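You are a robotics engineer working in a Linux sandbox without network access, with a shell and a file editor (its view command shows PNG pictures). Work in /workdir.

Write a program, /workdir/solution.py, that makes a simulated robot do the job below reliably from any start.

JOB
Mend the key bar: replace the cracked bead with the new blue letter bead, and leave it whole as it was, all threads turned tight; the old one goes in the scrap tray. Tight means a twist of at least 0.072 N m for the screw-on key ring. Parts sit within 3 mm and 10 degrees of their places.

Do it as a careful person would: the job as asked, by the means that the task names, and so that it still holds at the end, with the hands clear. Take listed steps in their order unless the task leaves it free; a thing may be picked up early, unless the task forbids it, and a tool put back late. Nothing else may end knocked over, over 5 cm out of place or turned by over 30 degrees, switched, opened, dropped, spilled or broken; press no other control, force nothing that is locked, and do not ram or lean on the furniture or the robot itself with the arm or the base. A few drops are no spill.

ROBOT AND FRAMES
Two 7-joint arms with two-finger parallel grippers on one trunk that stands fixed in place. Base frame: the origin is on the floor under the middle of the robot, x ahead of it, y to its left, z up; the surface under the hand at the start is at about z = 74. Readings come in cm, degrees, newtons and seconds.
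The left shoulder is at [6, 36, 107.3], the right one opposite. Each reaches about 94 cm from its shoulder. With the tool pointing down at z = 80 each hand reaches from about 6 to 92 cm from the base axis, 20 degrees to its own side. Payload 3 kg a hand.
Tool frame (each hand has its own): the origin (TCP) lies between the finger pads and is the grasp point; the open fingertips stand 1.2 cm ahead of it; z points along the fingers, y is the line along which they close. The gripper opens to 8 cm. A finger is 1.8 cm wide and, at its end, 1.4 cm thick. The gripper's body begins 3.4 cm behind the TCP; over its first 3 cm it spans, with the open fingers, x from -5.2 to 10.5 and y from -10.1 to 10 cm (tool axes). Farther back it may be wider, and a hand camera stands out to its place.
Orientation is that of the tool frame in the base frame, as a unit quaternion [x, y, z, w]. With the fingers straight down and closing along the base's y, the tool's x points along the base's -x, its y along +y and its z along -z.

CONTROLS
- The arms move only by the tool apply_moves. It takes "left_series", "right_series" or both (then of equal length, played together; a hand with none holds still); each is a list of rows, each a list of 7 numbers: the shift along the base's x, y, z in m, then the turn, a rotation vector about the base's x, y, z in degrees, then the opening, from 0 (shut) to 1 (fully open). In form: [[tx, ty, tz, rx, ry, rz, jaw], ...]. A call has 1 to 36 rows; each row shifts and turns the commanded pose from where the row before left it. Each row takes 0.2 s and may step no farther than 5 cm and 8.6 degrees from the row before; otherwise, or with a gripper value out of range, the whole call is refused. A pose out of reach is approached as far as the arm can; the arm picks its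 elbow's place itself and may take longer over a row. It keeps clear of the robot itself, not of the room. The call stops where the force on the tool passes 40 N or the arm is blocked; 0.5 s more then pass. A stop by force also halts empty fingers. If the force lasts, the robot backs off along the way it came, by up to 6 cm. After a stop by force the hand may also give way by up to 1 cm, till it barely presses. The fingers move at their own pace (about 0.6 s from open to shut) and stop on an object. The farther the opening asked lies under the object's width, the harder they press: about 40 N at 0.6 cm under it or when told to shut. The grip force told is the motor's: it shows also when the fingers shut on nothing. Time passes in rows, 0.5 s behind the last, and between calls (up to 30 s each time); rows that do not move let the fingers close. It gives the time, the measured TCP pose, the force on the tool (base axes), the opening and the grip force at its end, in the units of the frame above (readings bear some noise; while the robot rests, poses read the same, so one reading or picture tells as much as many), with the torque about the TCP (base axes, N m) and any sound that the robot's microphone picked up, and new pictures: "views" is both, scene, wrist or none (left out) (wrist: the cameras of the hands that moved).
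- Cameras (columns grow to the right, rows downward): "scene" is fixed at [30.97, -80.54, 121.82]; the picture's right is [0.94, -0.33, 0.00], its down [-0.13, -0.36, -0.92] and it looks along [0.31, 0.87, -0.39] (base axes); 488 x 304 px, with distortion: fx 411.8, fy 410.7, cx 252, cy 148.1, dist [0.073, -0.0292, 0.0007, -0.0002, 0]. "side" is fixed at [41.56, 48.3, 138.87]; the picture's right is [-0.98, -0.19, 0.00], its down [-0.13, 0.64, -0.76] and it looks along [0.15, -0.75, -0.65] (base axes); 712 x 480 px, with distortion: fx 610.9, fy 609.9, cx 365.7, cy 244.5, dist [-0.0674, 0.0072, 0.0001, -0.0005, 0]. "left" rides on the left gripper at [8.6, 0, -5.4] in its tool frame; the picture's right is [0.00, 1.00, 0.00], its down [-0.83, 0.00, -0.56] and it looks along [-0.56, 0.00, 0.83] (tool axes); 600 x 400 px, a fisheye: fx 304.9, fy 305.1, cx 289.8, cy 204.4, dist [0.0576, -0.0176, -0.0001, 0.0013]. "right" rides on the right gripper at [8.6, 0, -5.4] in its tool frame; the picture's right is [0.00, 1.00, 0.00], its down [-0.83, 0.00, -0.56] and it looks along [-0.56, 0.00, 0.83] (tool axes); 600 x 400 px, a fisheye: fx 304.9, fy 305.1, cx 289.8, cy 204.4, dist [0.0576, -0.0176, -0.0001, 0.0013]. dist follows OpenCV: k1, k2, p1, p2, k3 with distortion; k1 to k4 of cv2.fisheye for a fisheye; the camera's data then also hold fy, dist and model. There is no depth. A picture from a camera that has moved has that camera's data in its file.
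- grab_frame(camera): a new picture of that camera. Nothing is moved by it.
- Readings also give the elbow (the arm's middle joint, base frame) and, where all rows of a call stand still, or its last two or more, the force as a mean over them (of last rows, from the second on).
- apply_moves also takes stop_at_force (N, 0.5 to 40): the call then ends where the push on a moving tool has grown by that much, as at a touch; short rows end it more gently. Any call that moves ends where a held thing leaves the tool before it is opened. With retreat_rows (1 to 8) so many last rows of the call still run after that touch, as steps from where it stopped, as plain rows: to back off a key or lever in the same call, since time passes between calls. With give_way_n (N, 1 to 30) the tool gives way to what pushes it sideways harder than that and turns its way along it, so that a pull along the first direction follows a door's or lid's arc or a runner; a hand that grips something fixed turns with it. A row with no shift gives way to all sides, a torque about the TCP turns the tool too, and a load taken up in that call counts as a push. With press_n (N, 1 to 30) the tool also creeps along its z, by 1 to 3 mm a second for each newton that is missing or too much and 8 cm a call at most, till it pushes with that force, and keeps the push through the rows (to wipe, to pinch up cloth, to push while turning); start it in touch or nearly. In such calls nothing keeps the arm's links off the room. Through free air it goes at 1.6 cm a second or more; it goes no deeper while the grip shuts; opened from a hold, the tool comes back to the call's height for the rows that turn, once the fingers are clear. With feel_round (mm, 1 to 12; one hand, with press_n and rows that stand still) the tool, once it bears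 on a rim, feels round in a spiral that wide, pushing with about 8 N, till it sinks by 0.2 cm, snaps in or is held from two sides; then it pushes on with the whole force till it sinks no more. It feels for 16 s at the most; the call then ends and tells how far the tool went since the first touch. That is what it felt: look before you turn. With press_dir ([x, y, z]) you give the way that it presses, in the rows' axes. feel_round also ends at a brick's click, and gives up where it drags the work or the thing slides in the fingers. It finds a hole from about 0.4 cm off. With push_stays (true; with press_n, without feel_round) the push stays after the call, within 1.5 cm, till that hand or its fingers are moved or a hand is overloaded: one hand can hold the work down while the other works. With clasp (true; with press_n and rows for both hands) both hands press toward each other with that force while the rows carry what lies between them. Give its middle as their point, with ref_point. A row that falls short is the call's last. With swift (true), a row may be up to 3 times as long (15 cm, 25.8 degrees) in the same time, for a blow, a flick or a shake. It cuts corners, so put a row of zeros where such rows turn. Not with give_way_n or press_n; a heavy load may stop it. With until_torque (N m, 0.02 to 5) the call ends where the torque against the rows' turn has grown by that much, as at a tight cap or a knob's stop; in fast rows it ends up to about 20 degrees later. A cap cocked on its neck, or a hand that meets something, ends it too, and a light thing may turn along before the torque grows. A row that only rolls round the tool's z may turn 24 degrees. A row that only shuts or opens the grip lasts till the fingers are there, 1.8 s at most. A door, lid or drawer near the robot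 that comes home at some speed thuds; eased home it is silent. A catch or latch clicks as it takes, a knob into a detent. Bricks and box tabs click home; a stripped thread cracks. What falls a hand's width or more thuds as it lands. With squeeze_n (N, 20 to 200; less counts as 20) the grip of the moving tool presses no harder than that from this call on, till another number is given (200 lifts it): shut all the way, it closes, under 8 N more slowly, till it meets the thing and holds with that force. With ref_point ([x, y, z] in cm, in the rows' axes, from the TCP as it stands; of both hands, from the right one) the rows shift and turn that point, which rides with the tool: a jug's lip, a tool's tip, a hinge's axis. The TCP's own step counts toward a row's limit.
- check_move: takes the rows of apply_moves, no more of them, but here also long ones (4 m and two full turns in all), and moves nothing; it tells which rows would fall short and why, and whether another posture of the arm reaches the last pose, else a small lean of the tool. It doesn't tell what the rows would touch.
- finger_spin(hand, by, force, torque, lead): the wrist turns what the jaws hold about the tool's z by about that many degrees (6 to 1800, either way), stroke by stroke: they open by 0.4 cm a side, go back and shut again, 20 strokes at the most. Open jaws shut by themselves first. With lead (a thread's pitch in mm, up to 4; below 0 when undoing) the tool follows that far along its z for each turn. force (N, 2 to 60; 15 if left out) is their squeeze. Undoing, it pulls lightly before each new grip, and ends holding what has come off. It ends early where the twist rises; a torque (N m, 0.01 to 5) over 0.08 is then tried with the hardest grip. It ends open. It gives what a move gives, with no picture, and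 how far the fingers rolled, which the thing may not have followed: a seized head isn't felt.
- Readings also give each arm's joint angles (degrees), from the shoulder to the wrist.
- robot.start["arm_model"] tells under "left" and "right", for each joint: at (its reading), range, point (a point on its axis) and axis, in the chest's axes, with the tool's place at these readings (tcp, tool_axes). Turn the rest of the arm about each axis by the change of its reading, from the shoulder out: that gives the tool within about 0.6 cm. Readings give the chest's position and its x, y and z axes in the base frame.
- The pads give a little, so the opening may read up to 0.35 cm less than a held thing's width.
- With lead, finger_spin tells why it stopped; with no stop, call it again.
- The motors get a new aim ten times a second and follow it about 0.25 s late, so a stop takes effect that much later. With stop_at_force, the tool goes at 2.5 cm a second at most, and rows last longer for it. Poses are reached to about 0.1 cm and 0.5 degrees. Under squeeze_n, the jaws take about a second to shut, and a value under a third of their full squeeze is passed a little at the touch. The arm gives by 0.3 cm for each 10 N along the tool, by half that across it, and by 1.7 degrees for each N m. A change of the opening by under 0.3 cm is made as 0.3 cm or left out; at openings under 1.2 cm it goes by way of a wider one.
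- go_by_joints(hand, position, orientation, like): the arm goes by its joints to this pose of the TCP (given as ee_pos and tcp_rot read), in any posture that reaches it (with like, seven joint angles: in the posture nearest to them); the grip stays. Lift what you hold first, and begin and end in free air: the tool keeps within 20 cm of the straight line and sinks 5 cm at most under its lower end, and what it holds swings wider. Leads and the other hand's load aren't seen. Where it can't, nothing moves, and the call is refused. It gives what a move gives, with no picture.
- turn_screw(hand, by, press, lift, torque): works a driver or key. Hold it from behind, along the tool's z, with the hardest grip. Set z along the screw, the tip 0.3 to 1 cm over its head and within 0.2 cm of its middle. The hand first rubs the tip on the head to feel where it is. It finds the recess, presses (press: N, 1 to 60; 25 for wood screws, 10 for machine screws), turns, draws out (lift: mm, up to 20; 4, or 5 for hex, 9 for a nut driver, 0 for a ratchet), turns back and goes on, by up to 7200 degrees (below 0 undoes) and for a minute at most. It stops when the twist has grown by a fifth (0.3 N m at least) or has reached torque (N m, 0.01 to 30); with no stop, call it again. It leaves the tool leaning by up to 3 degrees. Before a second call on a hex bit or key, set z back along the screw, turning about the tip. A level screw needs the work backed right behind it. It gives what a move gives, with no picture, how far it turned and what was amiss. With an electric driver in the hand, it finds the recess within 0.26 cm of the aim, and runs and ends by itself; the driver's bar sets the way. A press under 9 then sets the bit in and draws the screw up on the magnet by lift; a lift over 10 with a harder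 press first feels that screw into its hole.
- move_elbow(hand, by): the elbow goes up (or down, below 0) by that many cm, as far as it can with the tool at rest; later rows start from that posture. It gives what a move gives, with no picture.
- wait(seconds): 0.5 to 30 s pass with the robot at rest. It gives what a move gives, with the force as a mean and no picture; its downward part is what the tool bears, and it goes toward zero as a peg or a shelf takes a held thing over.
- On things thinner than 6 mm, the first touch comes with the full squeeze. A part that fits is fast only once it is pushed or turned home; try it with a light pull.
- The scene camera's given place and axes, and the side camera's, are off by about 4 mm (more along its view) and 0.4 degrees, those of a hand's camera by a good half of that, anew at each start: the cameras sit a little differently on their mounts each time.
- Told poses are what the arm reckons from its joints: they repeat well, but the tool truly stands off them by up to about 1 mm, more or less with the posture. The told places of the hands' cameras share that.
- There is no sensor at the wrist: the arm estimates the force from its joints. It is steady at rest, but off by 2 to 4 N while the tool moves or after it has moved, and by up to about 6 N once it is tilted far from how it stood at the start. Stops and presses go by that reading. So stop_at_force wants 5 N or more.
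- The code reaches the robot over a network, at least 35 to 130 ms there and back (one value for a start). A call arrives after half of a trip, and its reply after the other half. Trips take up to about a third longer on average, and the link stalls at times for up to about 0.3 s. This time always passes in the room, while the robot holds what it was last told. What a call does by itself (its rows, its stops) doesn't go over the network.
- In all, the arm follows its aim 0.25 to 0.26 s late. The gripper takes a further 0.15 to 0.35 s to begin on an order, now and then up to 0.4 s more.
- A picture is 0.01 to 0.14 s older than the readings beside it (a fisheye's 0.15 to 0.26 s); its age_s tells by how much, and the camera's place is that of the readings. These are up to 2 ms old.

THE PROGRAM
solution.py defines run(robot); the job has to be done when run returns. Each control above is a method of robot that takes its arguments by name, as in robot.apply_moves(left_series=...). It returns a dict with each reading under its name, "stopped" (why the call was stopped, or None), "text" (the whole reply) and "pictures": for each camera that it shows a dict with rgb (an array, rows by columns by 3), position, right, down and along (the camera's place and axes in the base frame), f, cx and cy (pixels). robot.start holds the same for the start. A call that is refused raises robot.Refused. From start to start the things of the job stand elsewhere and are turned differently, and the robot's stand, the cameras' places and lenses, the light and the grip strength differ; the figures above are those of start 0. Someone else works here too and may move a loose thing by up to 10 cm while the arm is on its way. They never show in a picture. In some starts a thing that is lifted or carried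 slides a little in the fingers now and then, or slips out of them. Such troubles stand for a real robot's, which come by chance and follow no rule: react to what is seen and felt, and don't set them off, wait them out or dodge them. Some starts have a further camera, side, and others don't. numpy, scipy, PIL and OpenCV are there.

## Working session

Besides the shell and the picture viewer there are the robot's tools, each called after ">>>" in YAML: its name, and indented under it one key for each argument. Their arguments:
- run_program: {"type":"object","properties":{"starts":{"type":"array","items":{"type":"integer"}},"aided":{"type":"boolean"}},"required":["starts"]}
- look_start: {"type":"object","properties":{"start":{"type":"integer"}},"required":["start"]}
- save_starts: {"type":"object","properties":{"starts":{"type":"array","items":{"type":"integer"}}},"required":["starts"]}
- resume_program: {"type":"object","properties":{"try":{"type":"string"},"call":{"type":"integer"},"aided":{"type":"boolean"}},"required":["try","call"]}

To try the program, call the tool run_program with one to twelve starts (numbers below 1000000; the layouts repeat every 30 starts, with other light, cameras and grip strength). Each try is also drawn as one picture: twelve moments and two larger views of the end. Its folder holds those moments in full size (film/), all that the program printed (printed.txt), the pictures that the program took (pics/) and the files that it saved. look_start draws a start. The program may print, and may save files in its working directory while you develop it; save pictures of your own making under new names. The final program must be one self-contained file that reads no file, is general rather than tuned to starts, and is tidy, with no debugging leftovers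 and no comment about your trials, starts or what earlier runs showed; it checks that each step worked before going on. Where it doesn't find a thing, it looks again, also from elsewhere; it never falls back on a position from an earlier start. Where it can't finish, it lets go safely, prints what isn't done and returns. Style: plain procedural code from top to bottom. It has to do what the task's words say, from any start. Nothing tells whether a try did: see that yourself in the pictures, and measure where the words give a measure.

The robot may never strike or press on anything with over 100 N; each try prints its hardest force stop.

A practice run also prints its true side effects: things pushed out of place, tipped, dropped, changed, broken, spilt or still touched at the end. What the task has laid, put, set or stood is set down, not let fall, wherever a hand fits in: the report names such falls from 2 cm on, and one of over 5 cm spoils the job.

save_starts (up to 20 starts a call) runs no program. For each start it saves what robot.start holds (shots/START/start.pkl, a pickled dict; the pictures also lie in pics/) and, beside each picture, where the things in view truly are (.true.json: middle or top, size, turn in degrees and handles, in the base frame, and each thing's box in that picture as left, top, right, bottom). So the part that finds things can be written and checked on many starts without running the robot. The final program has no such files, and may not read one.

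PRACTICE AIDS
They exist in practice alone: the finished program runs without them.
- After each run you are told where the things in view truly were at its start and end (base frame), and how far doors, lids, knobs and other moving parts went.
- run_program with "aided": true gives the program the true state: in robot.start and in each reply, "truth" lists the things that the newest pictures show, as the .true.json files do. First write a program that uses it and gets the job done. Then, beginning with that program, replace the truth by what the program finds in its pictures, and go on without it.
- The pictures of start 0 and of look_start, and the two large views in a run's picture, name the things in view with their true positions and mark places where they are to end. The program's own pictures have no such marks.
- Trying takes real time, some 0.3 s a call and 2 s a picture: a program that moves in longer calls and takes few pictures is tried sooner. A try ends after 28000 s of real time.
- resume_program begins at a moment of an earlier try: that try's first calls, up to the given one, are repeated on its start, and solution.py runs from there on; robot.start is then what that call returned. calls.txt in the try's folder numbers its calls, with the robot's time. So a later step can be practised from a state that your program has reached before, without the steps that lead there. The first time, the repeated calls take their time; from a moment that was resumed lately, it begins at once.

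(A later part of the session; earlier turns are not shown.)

View /workdir/v/end.png

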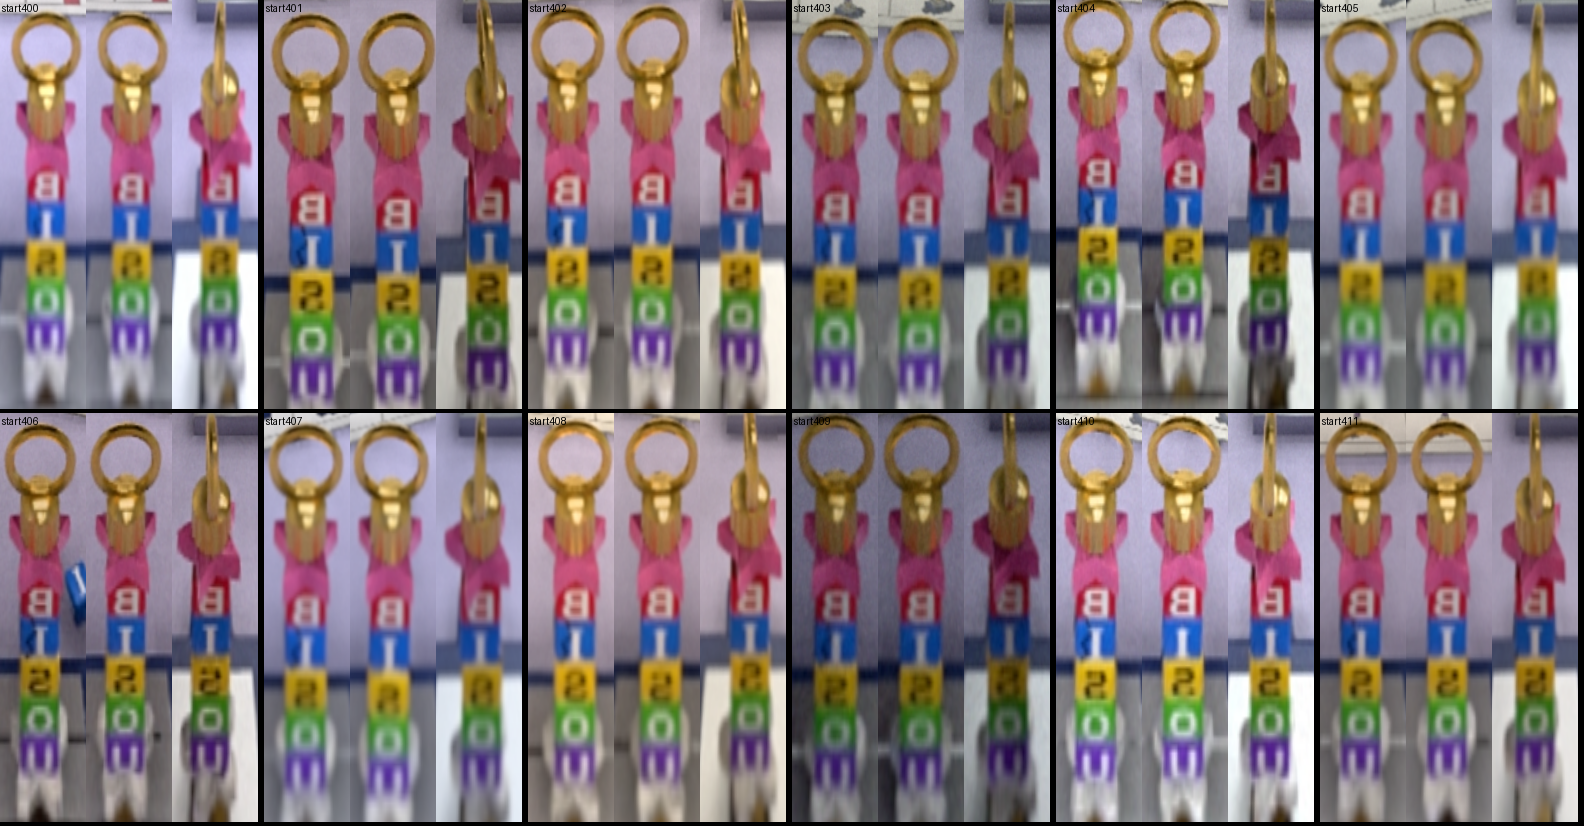

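>>> run_program:
  starts: [412,413,414,415,416,417,418,419,420,421,422,423]

```text
start 412: the program ran to its end; ended at 653 s after 436 calls; force stops 0; side effects: none; picture: runs/067_start412/film.png
truly, at the start (base frame, cm): bead bar middle [63.5, -6.5, 81.0], turned -90.0 degrees; flower bead middle [63.5, -6.5, 77.6], turned -90.0 degrees; letter bead middle [63.5, -6.5, 78.8], turned -90.0 degrees; letter bead middle [63.5, -6.5, 80.2], turned -90.0 degrees; letter bead middle [63.5, -6.5, 81.6], turned -90.0 degrees; letter bead middle [55.7, -3.4, 74.7], turned -120.0 degrees; letter bead middle [63.5, -6.5, 84.4], turned -90.0 degrees; star bead middle [63.6, -6.5, 85.5], turned -90.0 degrees; screw-on key ring middle [63.5, -6.6, 88.0], turned -90.0 degrees; cracked bead middle [63.5, -6.5, 83.0], turned -90.0 degrees; scrap tray top [61.5, 13.5, 74.4], turned -90.0 degrees; scrap tray middle [61.5, 13.5, 75.1], turned -90.0 degrees; spare bead middle [60.5, -19.6, 75.6], turned -89.0 degrees; spare bead middle [60.5, -28.8, 75.6], turned -86.0 degrees; felt bead board middle [60.5, -26.5, 74.5], turned -90.0 degrees; suede tassel middle [104.9, 35.0, 104.5], turned -86.0 degrees
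truly, at the end (base frame, cm): bead bar middle [63.5, -6.6, 81.0], turned -91.0 degrees; flower bead middle [63.5, -6.6, 77.6], turned -90.0 degrees; letter bead middle [63.5, -6.6, 78.8], turned -90.0 degrees; letter bead middle [63.5, -6.6, 80.2], turned -90.0 degrees; letter bead middle [63.5, -6.6, 81.6], turned -90.0 degrees; letter bead middle [63.5, -6.6, 83.0], turned 0.0 degrees; letter bead middle [63.5, -6.6, 84.4], turned -90.0 degrees; star bead middle [63.5, -6.6, 85.5], turned -87.0 degrees; screw-on key ring middle [63.5, -6.6, 88.0], turned -92.0 degrees; cracked bead middle [61.1, 13.5, 75.1], turned 180.0 degrees; scrap tray top [61.5, 13.5, 74.4], turned -90.0 degrees; capsule cup middle [50.5, -44.0, 75.3], turned -90.0 degrees; capsule cup middle [49.5, -52.5, 75.3], turned -90.0 degrees; spare bead middle [60.5, -28.8, 75.6], turned -86.0 degrees; capsule cup middle [60.0, -44.0, 75.3], turned -90.0 degrees; felt bead board middle [60.5, -26.5, 74.5], turned -90.0 degrees
The key bar is mended.

start 413: the program ran to its end; ended at 641 s after 425 calls; force stops 0; side effects: none; picture: runs/067_start413/film.png
truly, at the start (base frame, cm): flower bead middle [63.5, -21.5, 77.6], turned -90.0 degrees; letter bead middle [63.5, -21.5, 78.8], turned -90.0 degrees; letter bead middle [63.5, -21.5, 80.2], turned -90.0 degrees; letter bead middle [63.5, -21.5, 81.6], turned -90.0 degrees; letter bead middle [57.8, -14.7, 74.7], turned 159.0 degrees; letter bead middle [63.5, -21.5, 84.4], turned -90.0 degrees; star bead middle [63.6, -21.5, 85.5], turned -90.0 degrees; screw-on key ring middle [63.5, -21.6, 88.0], turned -90.0 degrees; cracked bead middle [63.5, -21.5, 83.0], turned -90.0 degrees; scrap tray top [72.1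, -22.9, 74.4], turned -172.0 degrees; spare bead middle [60.5, -34.6, 75.6], turned -89.0 degrees; spare bead middle [60.5, -43.8, 75.6], turned -86.0 degrees; felt bead board middle [60.5, -41.5, 74.5], turned -90.0 degrees; capsule cup middle [50.5, -59.0, 75.3], turned -90.0 degrees; scrap tray middle [72.1, -22.9, 75.1], turned -172.0 degrees; leaflet middle [92.9, -18.7, 87.3], turned -81.0 degrees
truly, at the end (base frame, cm): flower bead middle [63.5, -21.5, 77.6], turned -91.0 degrees; letter bead middle [63.5, -21.5, 78.8], turned -91.0 degrees; letter bead middle [63.5, -21.5, 80.2], turned -91.0 degrees; letter bead middle [63.5, -21.5, 81.6], turned -91.0 degrees; letter bead middle [63.5, -21.5, 83.0], turned -90.0 degrees; letter bead middle [63.5, -21.5, 84.4], turned -89.0 degrees; star bead middle [63.7, -21.5, 85.5], turned -87.0 degrees; screw-on key ring middle [63.5, -21.6, 88.0], turned -89.0 degrees; cracked bead middle [71.9, -22.8, 75.1], turned -155.0 degrees; scrap tray top [72.1, -22.9, 74.4], turned -172.0 degrees; spare bead middle [60.5, -34.6, 75.6], turned -89.0 degrees; spare bead middle [60.5, -43.8, 75.6], turned -86.0 degrees; felt bead board middle [60.5, -41.5, 74.5], turned -90.0 degrees; capsule cup middle [50.5, -59.0, 75.3], turned -90.0 degrees
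The key bar is mended.

start 414: the program ran to its end; ended at 688 s after 456 calls; force stops 0; side effects: none; picture: runs/067_start414/film.png
truly, at the start (base frame, cm): bead bar middle [63.5, -6.5, 81.0], turned -90.0 degrees; flower bead middle [63.5, -6.5, 77.6], turned -90.0 degrees; letter bead middle [63.5, -6.5, 78.8], turned -90.0 degrees; letter bead middle [63.5, -6.5, 80.2], turned -90.0 degrees; letter bead middle [63.5, -6.5, 81.6], turned -90.0 degrees; letter bead middle [74.3, -25.1, 75.6], turned 96.0 degrees; letter bead middle [63.5, -6.5, 84.4], turned -90.0 degrees; star bead middle [63.6, -6.5, 85.5], turned -90.0 degrees; screw-on key ring middle [63.5, -6.6, 88.0], turned -90.0 degrees; cracked bead middle [63.5, -6.5, 83.0], turned -90.0 degrees; scrap tray top [71.3, -3.7, 74.4], turned 114.0 degrees; scrap tray middle [71.3, -3.7, 75.1], turned 114.0 degrees; capsule cup middle [50.5, -44.0, 75.3], turned -90.0 degrees; capsule cup middle [60.0, -44.0, 75.3], turned -90.0 degrees; spare bead middle [66.0, -27.6, 75.6], turned -80.0 degrees; capsule cup middle [49.5, -52.5, 75.3], turned -90.0 degrees
truly, at the end (base frame, cm): bead bar middle [63.5, -6.5, 81.0], turned -90.0 degrees; flower bead middle [63.5, -6.6, 77.6], turned -90.0 degrees; letter bead middle [63.5, -6.6, 78.8], turned -90.0 degrees; letter bead middle [63.5, -6.6, 80.2], turned -90.0 degrees; letter bead middle [63.5, -6.6, 81.6], turned -90.0 degrees; letter bead middle [63.5, -6.6, 83.0], turned 89.0 degrees; letter bead middle [63.5, -6.6, 84.4], turned -90.0 degrees; star bead middle [63.5, -6.5, 85.5], turned -90.0 degrees; screw-on key ring middle [63.5, -6.6, 88.0], turned -96.0 degrees; cracked bead middle [71.2, -3.6, 75.1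], turned 175.0 degrees; scrap tray top [71.3, -3.7, 74.4], turned 114.0 degrees; capsule cup middle [50.5, -44.0, 75.3], turned -90.0 degrees; capsule cup middle [49.5, -52.5, 75.3], turned -90.0 degrees; capsule cup middle [60.0, -44.0, 75.3], turned -90.0 degrees; capsule cup middle [59.0, -52.5, 75.3], turned -90.0 degrees; spare bead middle [66.0, -27.6, 75.6], turned -80.0 degrees
The key bar is mended.

start 415: the program ran to its end; ended at 677 s after 426 calls; force stops 0; side effects: none; picture: runs/067_start415/film.png
truly, at the start (base frame, cm): bead bar middle [73.5, -11.5, 81.0], turned -90.0 degrees; flower bead middle [73.5, -11.5, 77.6], turned -90.0 degrees; letter bead middle [73.5, -11.5, 78.8], turned -90.0 degrees; letter bead middle [73.5, -11.5, 80.2], turned -90.0 degrees; letter bead middle [73.5, -11.5, 81.6], turned -90.0 degrees; letter bead middle [72.4, -34.2, 75.6], turned -13.0 degrees; letter bead middle [73.5, -11.5, 84.4], turned -90.0 degrees; star bead middle [73.6, -11.5, 85.5], turned -90.0 degrees; screw-on key ring middle [73.5, -11.6, 88.0], turned -90.0 degrees; cracked bead middle [73.5, -11.5, 83.0], turned -90.0 degrees; scrap tray top [71.5, 8.5, 74.4], turned -90.0 degrees; spare bead middle [67.0, -31.9, 75.6], turned -63.0 degrees; capsule cup middle [60.5, -49.0, 75.3], turned -90.0 degrees; felt bead board middle [66.1, -29.7, 74.5], turned -67.0 degrees; spare bead middle [63.3, -23.4, 75.6], turned -66.0 degrees; capsule cup middle [70.0, -49.0, 75.3], turned -90.0 degrees
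truly, at the end (base frame, cm): bead bar middle [73.5, -11.5, 81.0], turned -88.0 degrees; flower bead middle [73.5, -11.5, 77.6], turned -88.0 degrees; letter bead middle [73.5, -11.5, 78.8], turned -88.0 degrees; letter bead middle [73.5, -11.5, 80.2], turned -88.0 degrees; letter bead middle [73.5, -11.5, 81.6], turned -88.0 degrees; letter bead middle [73.6, -11.5, 83.0], turned 1.0 degrees; letter bead middle [73.6, -11.5, 84.4], turned -89.0 degrees; star bead middle [73.7, -11.6, 85.5], turned -87.0 degrees; screw-on key ring middle [73.5, -11.5, 88.0], turned -92.0 degrees; cracked bead middle [71.6, 8.7, 75.1], turned -180.0 degrees; scrap tray top [71.5, 8.5, 74.4], turned -90.0 degrees; capsule cup middle [60.5, -49.0, 75.3], turned -90.0 degrees; spare bead middle [63.3, -23.4, 75.6], turned -66.0 degrees; spare bead middle [67.0, -31.9, 75.6], turned -63.0 degrees; felt bead board middle [66.1, -29.7, 74.5], turned -67.0 degrees; capsule cup middle [59.5, -57.5, 75.3], turned -90.0 degrees
The key bar is mended.

start 416: the program ran to its end; ended at 669 s after 430 calls; force stops 0; side effects: none; picture: runs/067_start416/film.png
truly, at the start (base frame, cm): bead bar middle [63.5, -16.5, 81.0], turned -90.0 degrees; flower bead middle [63.5, -16.5, 77.6], turned -90.0 degrees; letter bead middle [63.5, -16.5, 78.8], turned -90.0 degrees; letter bead middle [63.5, -16.5, 80.2], turned -90.0 degrees; letter bead middle [63.5, -16.5, 81.6], turned -90.0 degrees; letter bead middle [53.0, -33.8, 75.6], turned -11.0 degrees; letter bead middle [63.5, -16.5, 84.4], turned -90.0 degrees; star bead middle [63.6, -16.5, 85.5], turned -90.0 degrees; screw-on key ring middle [63.5, -16.6, 88.0], turned -90.0 degrees; cracked bead middle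 [63.5, -16.5, 83.0], turned -90.0 degrees; scrap tray top [61.5, 3.5, 74.4], turned -90.0 degrees; spare bead middle [59.1, -38.9, 75.6], turned -67.0 degrees; spare bead middle [56.1, -30.2, 75.6], turned -70.0 degrees; felt bead board middle [58.3, -36.7, 74.5], turned -71.0 degrees; scrap tray middle [61.5, 3.5, 75.1], turned -90.0 degrees; capsule cup middle [50.5, -54.0, 75.3], turned -90.0 degrees
truly, at the end (base frame, cm): bead bar middle [63.5, -16.5, 81.0], turned -91.0 degrees; flower bead middle [63.5, -16.5, 77.6], turned -90.0 degrees; letter bead middle [63.5, -16.5, 78.8], turned -90.0 degrees; letter bead middle [63.6, -16.5, 80.2], turned -90.0 degrees; letter bead middle [63.5, -16.5, 81.6], turned -90.0 degrees; letter bead middle [63.6, -16.5, 83.0], turned 1.0 degrees; letter bead middle [63.6, -16.6, 84.4], turned -91.0 degrees; star bead middle [63.6, -16.5, 85.5], turned -92.0 degrees; screw-on key ring middle [63.5, -16.5, 88.0], turned -92.0 degrees; cracked bead middle [61.5, 3.5, 75.1], turned -180.0 degrees; scrap tray top [61.5, 3.5, 74.4], turned -90.0 degrees; spare bead middle [56.1, -30.2, 75.6], turned -70.0 degrees; spare bead middle [59.1, -38.9, 75.6], turned -67.0 degrees; felt bead board middle [58.3, -36.7, 74.5], turned -71.0 degrees; capsule cup middle [50.5, -54.0, 75.3], turned -90.0 degrees; capsule cup middle [60.0, -54.0, 75.3], turned -90.0 degrees
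The key bar is mended.

start 417: the program ran to its end; ended at 676 s after 441 calls; force stops 1, the hardest at 40 N; side effects: none; picture: runs/067_start417/film.png
truly, at the start (base frame, cm): bead bar middle [73.5, -16.5, 81.0], turned -90.0 degrees; flower bead middle [73.5, -16.5, 77.6], turned -90.0 degrees; letter bead middle [73.5, -16.5, 78.8], turned -90.0 degrees; letter bead middle [73.5, -16.5, 80.2], turned -90.0 degrees; letter bead middle [73.5, -16.5, 81.6], turned -90.0 degrees; letter bead middle [78.9, -20.1, 74.7], turned -76.0 degrees; letter bead middle [73.5, -16.5, 84.4], turned -90.0 degrees; star bead middle [73.6, -16.5, 85.5], turned -90.0 degrees; screw-on key ring middle [73.5, -16.6, 88.0], turned -90.0 degrees; cracked bead middle [73.5, -16.5, 83.0], turned -90.0 degrees; scrap tray top [71.5, 3.5, 74.4], turned -90.0 degrees; scrap tray middle [71.5, 3.5, 75.1], turned -90.0 degrees; spare bead middle [70.5, -29.6, 75.6], turned -89.0 degrees; spare bead middle [70.5, -38.8, 75.6], turned -86.0 degrees; felt bead board middle [70.5, -36.5, 74.5], turned -90.0 degrees; capsule cup middle [60.5, -54.0, 75.3], turned -90.0 degrees
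truly, at the end (base frame, cm): bead bar middle [73.5, -16.6, 81.0], turned -91.0 degrees; flower bead middle [73.5, -16.6, 77.6], turned -91.0 degrees; letter bead middle [73.5, -16.6, 78.8], turned -91.0 degrees; letter bead middle [73.5, -16.6, 80.2], turned -91.0 degrees; letter bead middle [73.5, -16.6, 81.6], turned -91.0 degrees; letter bead middle [73.6, -16.6, 83.0], turned 0.0 degrees; letter bead middle [73.6, -16.5, 84.4], turned -90.0 degrees; star bead middle [73.7, -16.6, 85.5], turned -95.0 degrees; screw-on key ring middle [73.5, -16.6, 88.0], turned -95.0 degrees; cracked bead middle [71.2, 3.5, 75.1], turned 180.0 degrees; scrap tray top [71.5, 3.5, 74.4], turned -90.0 degrees; capsule cup middle [60.5, -54.0, 75.3], turned -90.0 degrees; spare bead middle [70.5, -38.8, 75.6], turned -86.0 degrees
The key bar is mended.

start 418: the program ran to its end; ended at 676 s after 434 calls; force stops 0; side effects: none; picture: runs/067_start418/film.png
truly, at the start (base frame, cm): bead bar middle [58.5, -16.5, 81.0], turned -90.0 degrees; flower bead middle [58.5, -16.5, 77.6], turned -90.0 degrees; letter bead middle [58.5, -16.5, 78.8], turned -90.0 degrees; letter bead middle [58.5, -16.5, 80.2], turned -90.0 degrees; letter bead middle [58.5, -16.5, 81.6], turned -90.0 degrees; letter bead middle [53.5, -21.7, 74.7], turned 59.0 degrees; letter bead middle [58.5, -16.5, 84.4], turned -90.0 degrees; star bead middle [58.6, -16.5, 85.5], turned -90.0 degrees; screw-on key ring middle [58.5, -16.6, 88.0], turned -90.0 degrees; cracked bead middle [58.5, -16.5, 83.0], turned -90.0 degrees; scrap tray top [67.2, -16.3, 74.4], turned 88.0 degrees; spare bead middle [55.5, -38.8, 75.6], turned -86.0 degrees; spare bead middle [55.5, -29.6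, 75.6], turned -89.0 degrees; felt bead board middle [55.5, -36.5, 74.5], turned -90.0 degrees; capsule cup middle [45.5, -54.0, 75.3], turned -90.0 degrees; capsule cup middle [55.0, -54.0, 75.3], turned -90.0 degrees
truly, at the end (base frame, cm): bead bar middle [58.5, -16.5, 81.0], turned -90.0 degrees; flower bead middle [58.5, -16.5, 77.6], turned -90.0 degrees; letter bead middle [58.5, -16.5, 78.8], turned -90.0 degrees; letter bead middle [58.5, -16.5, 80.2], turned -90.0 degrees; letter bead middle [58.5, -16.5, 81.6], turned -90.0 degrees; letter bead middle [58.5, -16.5, 83.0], turned 90.0 degrees; letter bead middle [58.5, -16.5, 84.4], turned -90.0 degrees; star bead middle [58.6, -16.5, 85.5], turned -89.0 degrees; screw-on key ring middle [58.5, -16.6, 88.0], turned -90.0 degrees; cracked bead middle [67.0, -16.4, 75.1], turned 150.0 degrees; scrap tray top [67.2, -16.3, 74.4], turned 88.0 degrees; spare bead middle [55.5, -38.8, 75.6], turned -86.0 degrees; spare bead middle [55.5, -29.6, 75.6], turned -89.0 degrees; felt bead board middle [55.5, -36.5, 74.5], turned -90.0 degrees; capsule cup middle [45.5, -54.0, 75.3], turned -90.0 degrees; capsule cup middle [55.0, -54.0, 75.3], turned -90.0 degrees
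The key bar is mended.

start 419: the program ran to its end; ended at 654 s after 425 calls; force stops 0; side effects: none; picture: runs/067_start419/film.png
truly, at the start (base frame, cm): bead bar middle [73.5, -6.5, 81.0], turned -90.0 degrees; flower bead middle [73.5, -6.5, 77.6], turned -90.0 degrees; letter bead middle [73.5, -6.5, 78.8], turned -90.0 degrees; letter bead middle [73.5, -6.5, 80.2], turned -90.0 degrees; letter bead middle [73.5, -6.5, 81.6], turned -90.0 degrees; letter bead middle [60.8, -6.8, 74.7], turned 125.0 degrees; letter bead middle [73.5, -6.5, 84.4], turned -90.0 degrees; star bead middle [73.6, -6.5, 85.5], turned -90.0 degrees; screw-on key ring middle [73.5, -6.6, 88.0], turned -90.0 degrees; cracked bead middle [73.5, -6.5, 83.0], turned -90.0 degrees; scrap tray top [71.5, 13.5, 74.4], turned -90.0 degrees; scrap tray middle [71.5, 13.5, 75.1], turned -90.0 degrees; capsule cup middle [60.5, -44.0, 75.3], turned -90.0 degrees; spare bead middle [70.5, -28.8, 75.6], turned -86.0 degrees; felt bead board middle [70.5, -26.5, 74.5], turned -90.0 degrees; capsule cup middle [70.0, -44.0, 75.3], turned -90.0 degrees
truly, at the end (base frame, cm): bead bar middle [73.5, -6.5, 81.0], turned -89.0 degrees; flower bead middle [73.5, -6.5, 77.6], turned -90.0 degrees; letter bead middle [73.5, -6.5, 78.8], turned -90.0 degrees; letter bead middle [73.5, -6.5, 80.2], turned -90.0 degrees; letter bead middle [73.5, -6.5, 81.6], turned -90.0 degrees; letter bead middle [73.5, -6.6, 83.0], turned 89.0 degrees; letter bead middle [73.4, -6.6, 84.4], turned -89.0 degrees; star bead middle [73.7, -6.6, 85.5], turned -86.0 degrees; screw-on key ring middle [73.5, -6.6, 88.0], turned -85.0 degrees; cracked bead middle [71.3, 13.4,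 75.1], turned -180.0 degrees; scrap tray top [71.5, 13.5, 74.4], turned -90.0 degrees; capsule cup middle [60.5, -44.0, 75.3], turned -90.0 degrees; capsule cup middle [59.5, -52.5, 75.3], turned -90.0 degrees
The key bar is mended.

start 420: the program ran to its end; ended at 686 s after 454 calls; force stops 0; side effects: none; picture: runs/067_start420/film.png
truly, at the start (base frame, cm): bead bar middle [58.5, -16.5, 81.0], turned -90.0 degrees; flower bead middle [58.5, -16.5, 77.6], turned -90.0 degrees; letter bead middle [58.5, -16.5, 78.8], turned -90.0 degrees; letter bead middle [58.5, -16.5, 80.2], turned -90.0 degrees; letter bead middle [58.5, -16.5, 81.6], turned -90.0 degrees; letter bead middle [51.7, -9.2, 74.7], turned 65.0 degrees; letter bead middle [58.5, -16.5, 84.4], turned -90.0 degrees; star bead middle [58.6, -16.5, 85.5], turned -90.0 degrees; screw-on key ring middle [58.5, -16.6, 88.0], turned -90.0 degrees; cracked bead middle [58.5, -16.5, 83.0], turned -90.0 degrees; scrap tray top [56.5, 3.5, 74.4], turned -90.0 degrees; spare bead middle [55.5, -38.8, 75.6], turned -86.0 degrees; capsule cup middle [55.0, -54.0, 75.3], turned -90.0 degrees; felt bead board middle [55.5, -36.5, 74.5], turned -90.0 degrees; capsule cup middle [45.5, -54.0, 75.3], turned -90.0 degrees; spare bead middle [55.5, -29.6, 75.6], turned -89.0 degrees
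truly, at the end (base frame, cm): bead bar middle [58.5, -16.5, 81.0], turned -89.0 degrees; flower bead middle [58.5, -16.5, 77.6], turned -89.0 degrees; letter bead middle [58.5, -16.5, 78.8], turned -89.0 degrees; letter bead middle [58.5, -16.5, 80.2], turned -89.0 degrees; letter bead middle [58.5, -16.6, 81.6], turned -89.0 degrees; letter bead middle [58.5, -16.5, 83.0], turned -179.0 degrees; letter bead middle [58.5, -16.5, 84.4], turned -90.0 degrees; star bead middle [58.6, -16.5, 85.5], turned -89.0 degrees; screw-on key ring middle [58.5, -16.6, 88.0], turned -90.0 degrees; cracked bead middle [56.5, 3.5, 75.1], turned 180.0 degrees; scrap tray top [56.5, 3.5, 74.4], turned -90.0 degrees; spare bead middle [55.5, -38.8, 75.6], turned -86.0 degrees; spare bead middle [55.5, -29.6, 75.6], turned -89.0 degrees; felt bead board middle [55.5, -36.5, 74.5], turned -90.0 degrees; capsule cup middle [45.5, -54.0, 75.3], turned -90.0 degrees; capsule cup middle [55.0, -54.0, 75.3], turned -90.0 degrees
The key bar is mended.

start 421: the program ran to its end; ended at 696 s after 466 calls; force stops 0; side effects: none; picture: runs/067_start421/film.png
truly, at the start (base frame, cm): bead bar middle [68.5, -21.5, 81.0], turned -90.0 degrees; flower bead middle [68.5, -21.5, 77.6], turned -90.0 degrees; letter bead middle [68.5, -21.5, 78.8], turned -90.0 degrees; letter bead middle [68.5, -21.5, 80.2], turned -90.0 degrees; letter bead middle [68.5, -21.5, 81.6], turned -90.0 degrees; letter bead middle [60.8, -27.3, 74.7], turned 106.0 degrees; letter bead middle [68.5, -21.5, 84.4], turned -90.0 degrees; star bead middle [68.6, -21.5, 85.5], turned -90.0 degrees; screw-on key ring middle [68.5, -21.6, 88.0], turned -90.0 degrees; cracked bead middle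 [68.5, -21.5, 83.0], turned -90.0 degrees; scrap tray top [66.5, -1.5, 74.4], turned -90.0 degrees; scrap tray middle [66.5, -1.5, 75.1], turned -90.0 degrees; spare bead middle [65.5, -34.6, 75.6], turned -89.0 degrees
truly, at the end (base frame, cm): bead bar middle [68.5, -21.5, 81.0], turned -89.0 degrees; flower bead middle [68.6, -21.5, 77.6], turned -90.0 degrees; letter bead middle [68.6, -21.5, 78.8], turned -90.0 degrees; letter bead middle [68.6, -21.5, 80.2], turned -90.0 degrees; letter bead middle [68.6, -21.5, 81.6], turned -89.0 degrees; letter bead middle [68.6, -21.5, 83.0], turned -179.0 degrees; letter bead middle [68.6, -21.5, 84.4], turned -90.0 degrees; star bead middle [68.6, -21.5, 85.5], turned -87.0 degrees; screw-on key ring middle [68.5, -21.6, 88.0], turned -86.0 degrees; cracked bead middle [66.3, -1.4, 75.1], turned 179.0 degrees; scrap tray top [66.5, -1.5, 74.4], turned -90.0 degrees; spare bead middle [65.5, -34.6, 75.6], turned -89.0 degrees; spare bead middle [65.5, -43.8, 75.6], turned -86.0 degrees; felt bead board middle [65.5, -41.5, 74.5], turned -90.0 degrees; capsule cup middle [55.5, -59.0, 75.3], turned -90.0 degrees
The key bar is mended.

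start 422: the program ran to its end; ended at 702 s after 456 calls; force stops 0; side effects: none; picture: runs/067_start422/film.png
truly, at the start (base frame, cm): bead bar middle [68.5, -6.5, 81.0], turned -90.0 degrees; flower bead middle [68.5, -6.5, 77.6], turned -90.0 degrees; letter bead middle [68.5, -6.5, 78.8], turned -90.0 degrees; letter bead middle [68.5, -6.5, 80.2], turned -90.0 degrees; letter bead middle [68.5, -6.5, 81.6], turned -90.0 degrees; letter bead middle [54.2, -11.4, 74.7], turned -141.0 degrees; letter bead middle [68.5, -6.5, 84.4], turned -90.0 degrees; star bead middle [68.6, -6.5, 85.5], turned -90.0 degrees; screw-on key ring middle [68.5, -6.6, 88.0], turned -90.0 degrees; cracked bead middle [68.5, -6.5, 83.0], turned -90.0 degrees; scrap tray top [66.5, 13.5, 74.4], turned -90.0 degrees; scrap tray middle [66.5, 13.5, 75.1], turned -90.0 degrees; spare bead middle [65.5, -28.8, 75.6], turned -86.0 degrees; felt bead board middle [65.5, -26.5, 74.5], turned -90.0 degrees; spare bead middle [65.5, -19.6, 75.6], turned -89.0 degrees; capsule cup middle [65.0, -44.0, 75.3], turned -90.0 degrees
truly, at the end (base frame, cm): bead bar middle [68.5, -6.5, 81.0], turned -89.0 degrees; flower bead middle [68.6, -6.5, 77.6], turned -92.0 degrees; letter bead middle [68.6, -6.5, 78.8], turned -92.0 degrees; letter bead middle [68.6, -6.5, 80.2], turned -92.0 degrees; letter bead middle [68.5, -6.5, 81.6], turned -92.0 degrees; letter bead middle [68.5, -6.6, 83.0], turned 179.0 degrees; letter bead middle [68.5, -6.6, 84.4], turned -89.0 degrees; star bead middle [68.6, -6.6, 85.5], turned -86.0 degrees; screw-on key ring middle [68.5, -6.6, 88.0], turned -89.0 degrees; cracked bead middle [66.4, 13.5, 75.1], turned -179.0 degrees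; scrap tray top [66.5, 13.5, 74.4], turned -90.0 degrees; capsule cup middle [55.5, -44.0, 75.3], turned -90.0 degrees; capsule cup middle [54.5, -52.5, 75.3], turned -90.0 degrees; spare bead middle [65.5, -28.8, 75.6], turned -86.0 degrees; capsule cup middle [65.0, -44.0, 75.3], turned -90.0 degrees; felt bead board middle [65.5, -26.5, 74.5], turned -90.0 degrees
The key bar is mended.

start 423: the program ran to its end; ended at 776 s after 520 calls; force stops 0; side effects: none; picture: runs/067_start423/film.png
truly, at the start (base frame, cm): bead bar middle [78.5, -6.5, 81.0], turned -90.0 degrees; flower bead middle [78.5, -6.5, 77.6], turned -90.0 degrees; letter bead middle [78.5, -6.5, 78.8], turned -90.0 degrees; letter bead middle [78.5, -6.5, 80.2], turned -90.0 degrees; letter bead middle [78.5, -6.5, 81.6], turned -90.0 degrees; letter bead middle [87.9, -7.6, 74.7], turned -20.0 degrees; letter bead middle [78.5, -6.5, 84.4], turned -90.0 degrees; star bead middle [78.6, -6.5, 85.5], turned -90.0 degrees; screw-on key ring middle [78.5, -6.6, 88.0], turned -90.0 degrees; cracked bead middle [78.5, -6.5, 83.0], turned -90.0 degrees; scrap tray top [75.2, 2.6, 74.4], turned 38.0 degrees; scrap tray middle [75.2, 2.6, 75.1], turned 38.0 degrees; capsule cup middle [65.5, -44.0, 75.3], turned -90.0 degrees; spare bead middle [75.5, -28.8, 75.6], turned -86.0 degrees; capsule cup middle [64.5, -52.5, 75.3], turned -90.0 degrees; felt bead board middle [75.5, -26.5, 74.5], turned -90.0 degrees
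truly, at the end (base frame, cm): bead bar middle [78.5, -6.5, 81.0], turned -89.0 degrees; flower bead middle [78.5, -6.6, 77.6], turned -88.0 degrees; letter bead middle [78.5, -6.5, 78.8], turned -88.0 degrees; letter bead middle [78.5, -6.5, 80.2], turned -88.0 degrees; letter bead middle [78.5, -6.5, 81.6], turned -88.0 degrees; letter bead middle [78.5, -6.6, 83.0], turned 91.0 degrees; letter bead middle [78.5, -6.6, 84.4], turned -89.0 degrees; star bead middle [78.6, -6.6, 85.5], turned -90.0 degrees; screw-on key ring middle [78.5, -6.6, 88.0], turned -88.0 degrees; cracked bead middle [74.9, 2.7, 75.1], turned 160.0 degrees; scrap tray top [75.2, 2.6, 74.4], turned 38.0 degrees; capsule cup middle [65.5, -44.0, 75.3], turned -90.0 degrees; capsule cup middle [64.5, -52.5, 75.3], turned -90.0 degrees
The key bar is mended.
```

```bash
cd /workdir; python3 dev/endsheet.py 067; for d in runs/06[67]_start*; do echo -n "${d#*start}:$(grep -c ' wait' $d/calls.txt) "; done; echo; cut -d' ' -f4- runs/067_start417/calls.txt | sort | uniq -c; cat runs/067_start417/printed.txt; head -3 runs/067_start417/calls.txt
```

```text
400:0 401:0 402:0 403:0 404:0 405:0 406:0 407:0 408:0 409:0 410:1 411:0 412:0 413:0 414:0 415:0 416:0 417:0 418:0 419:0 420:0 421:1 422:0 423:0 
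    350 apply_moves
     13 check_move
     13 finger_spin
     65 grab_frame
The key bar is mended.
1 2.7 s apply_moves
2 4.0 s apply_moves
3 4.4 s grab_frame
```

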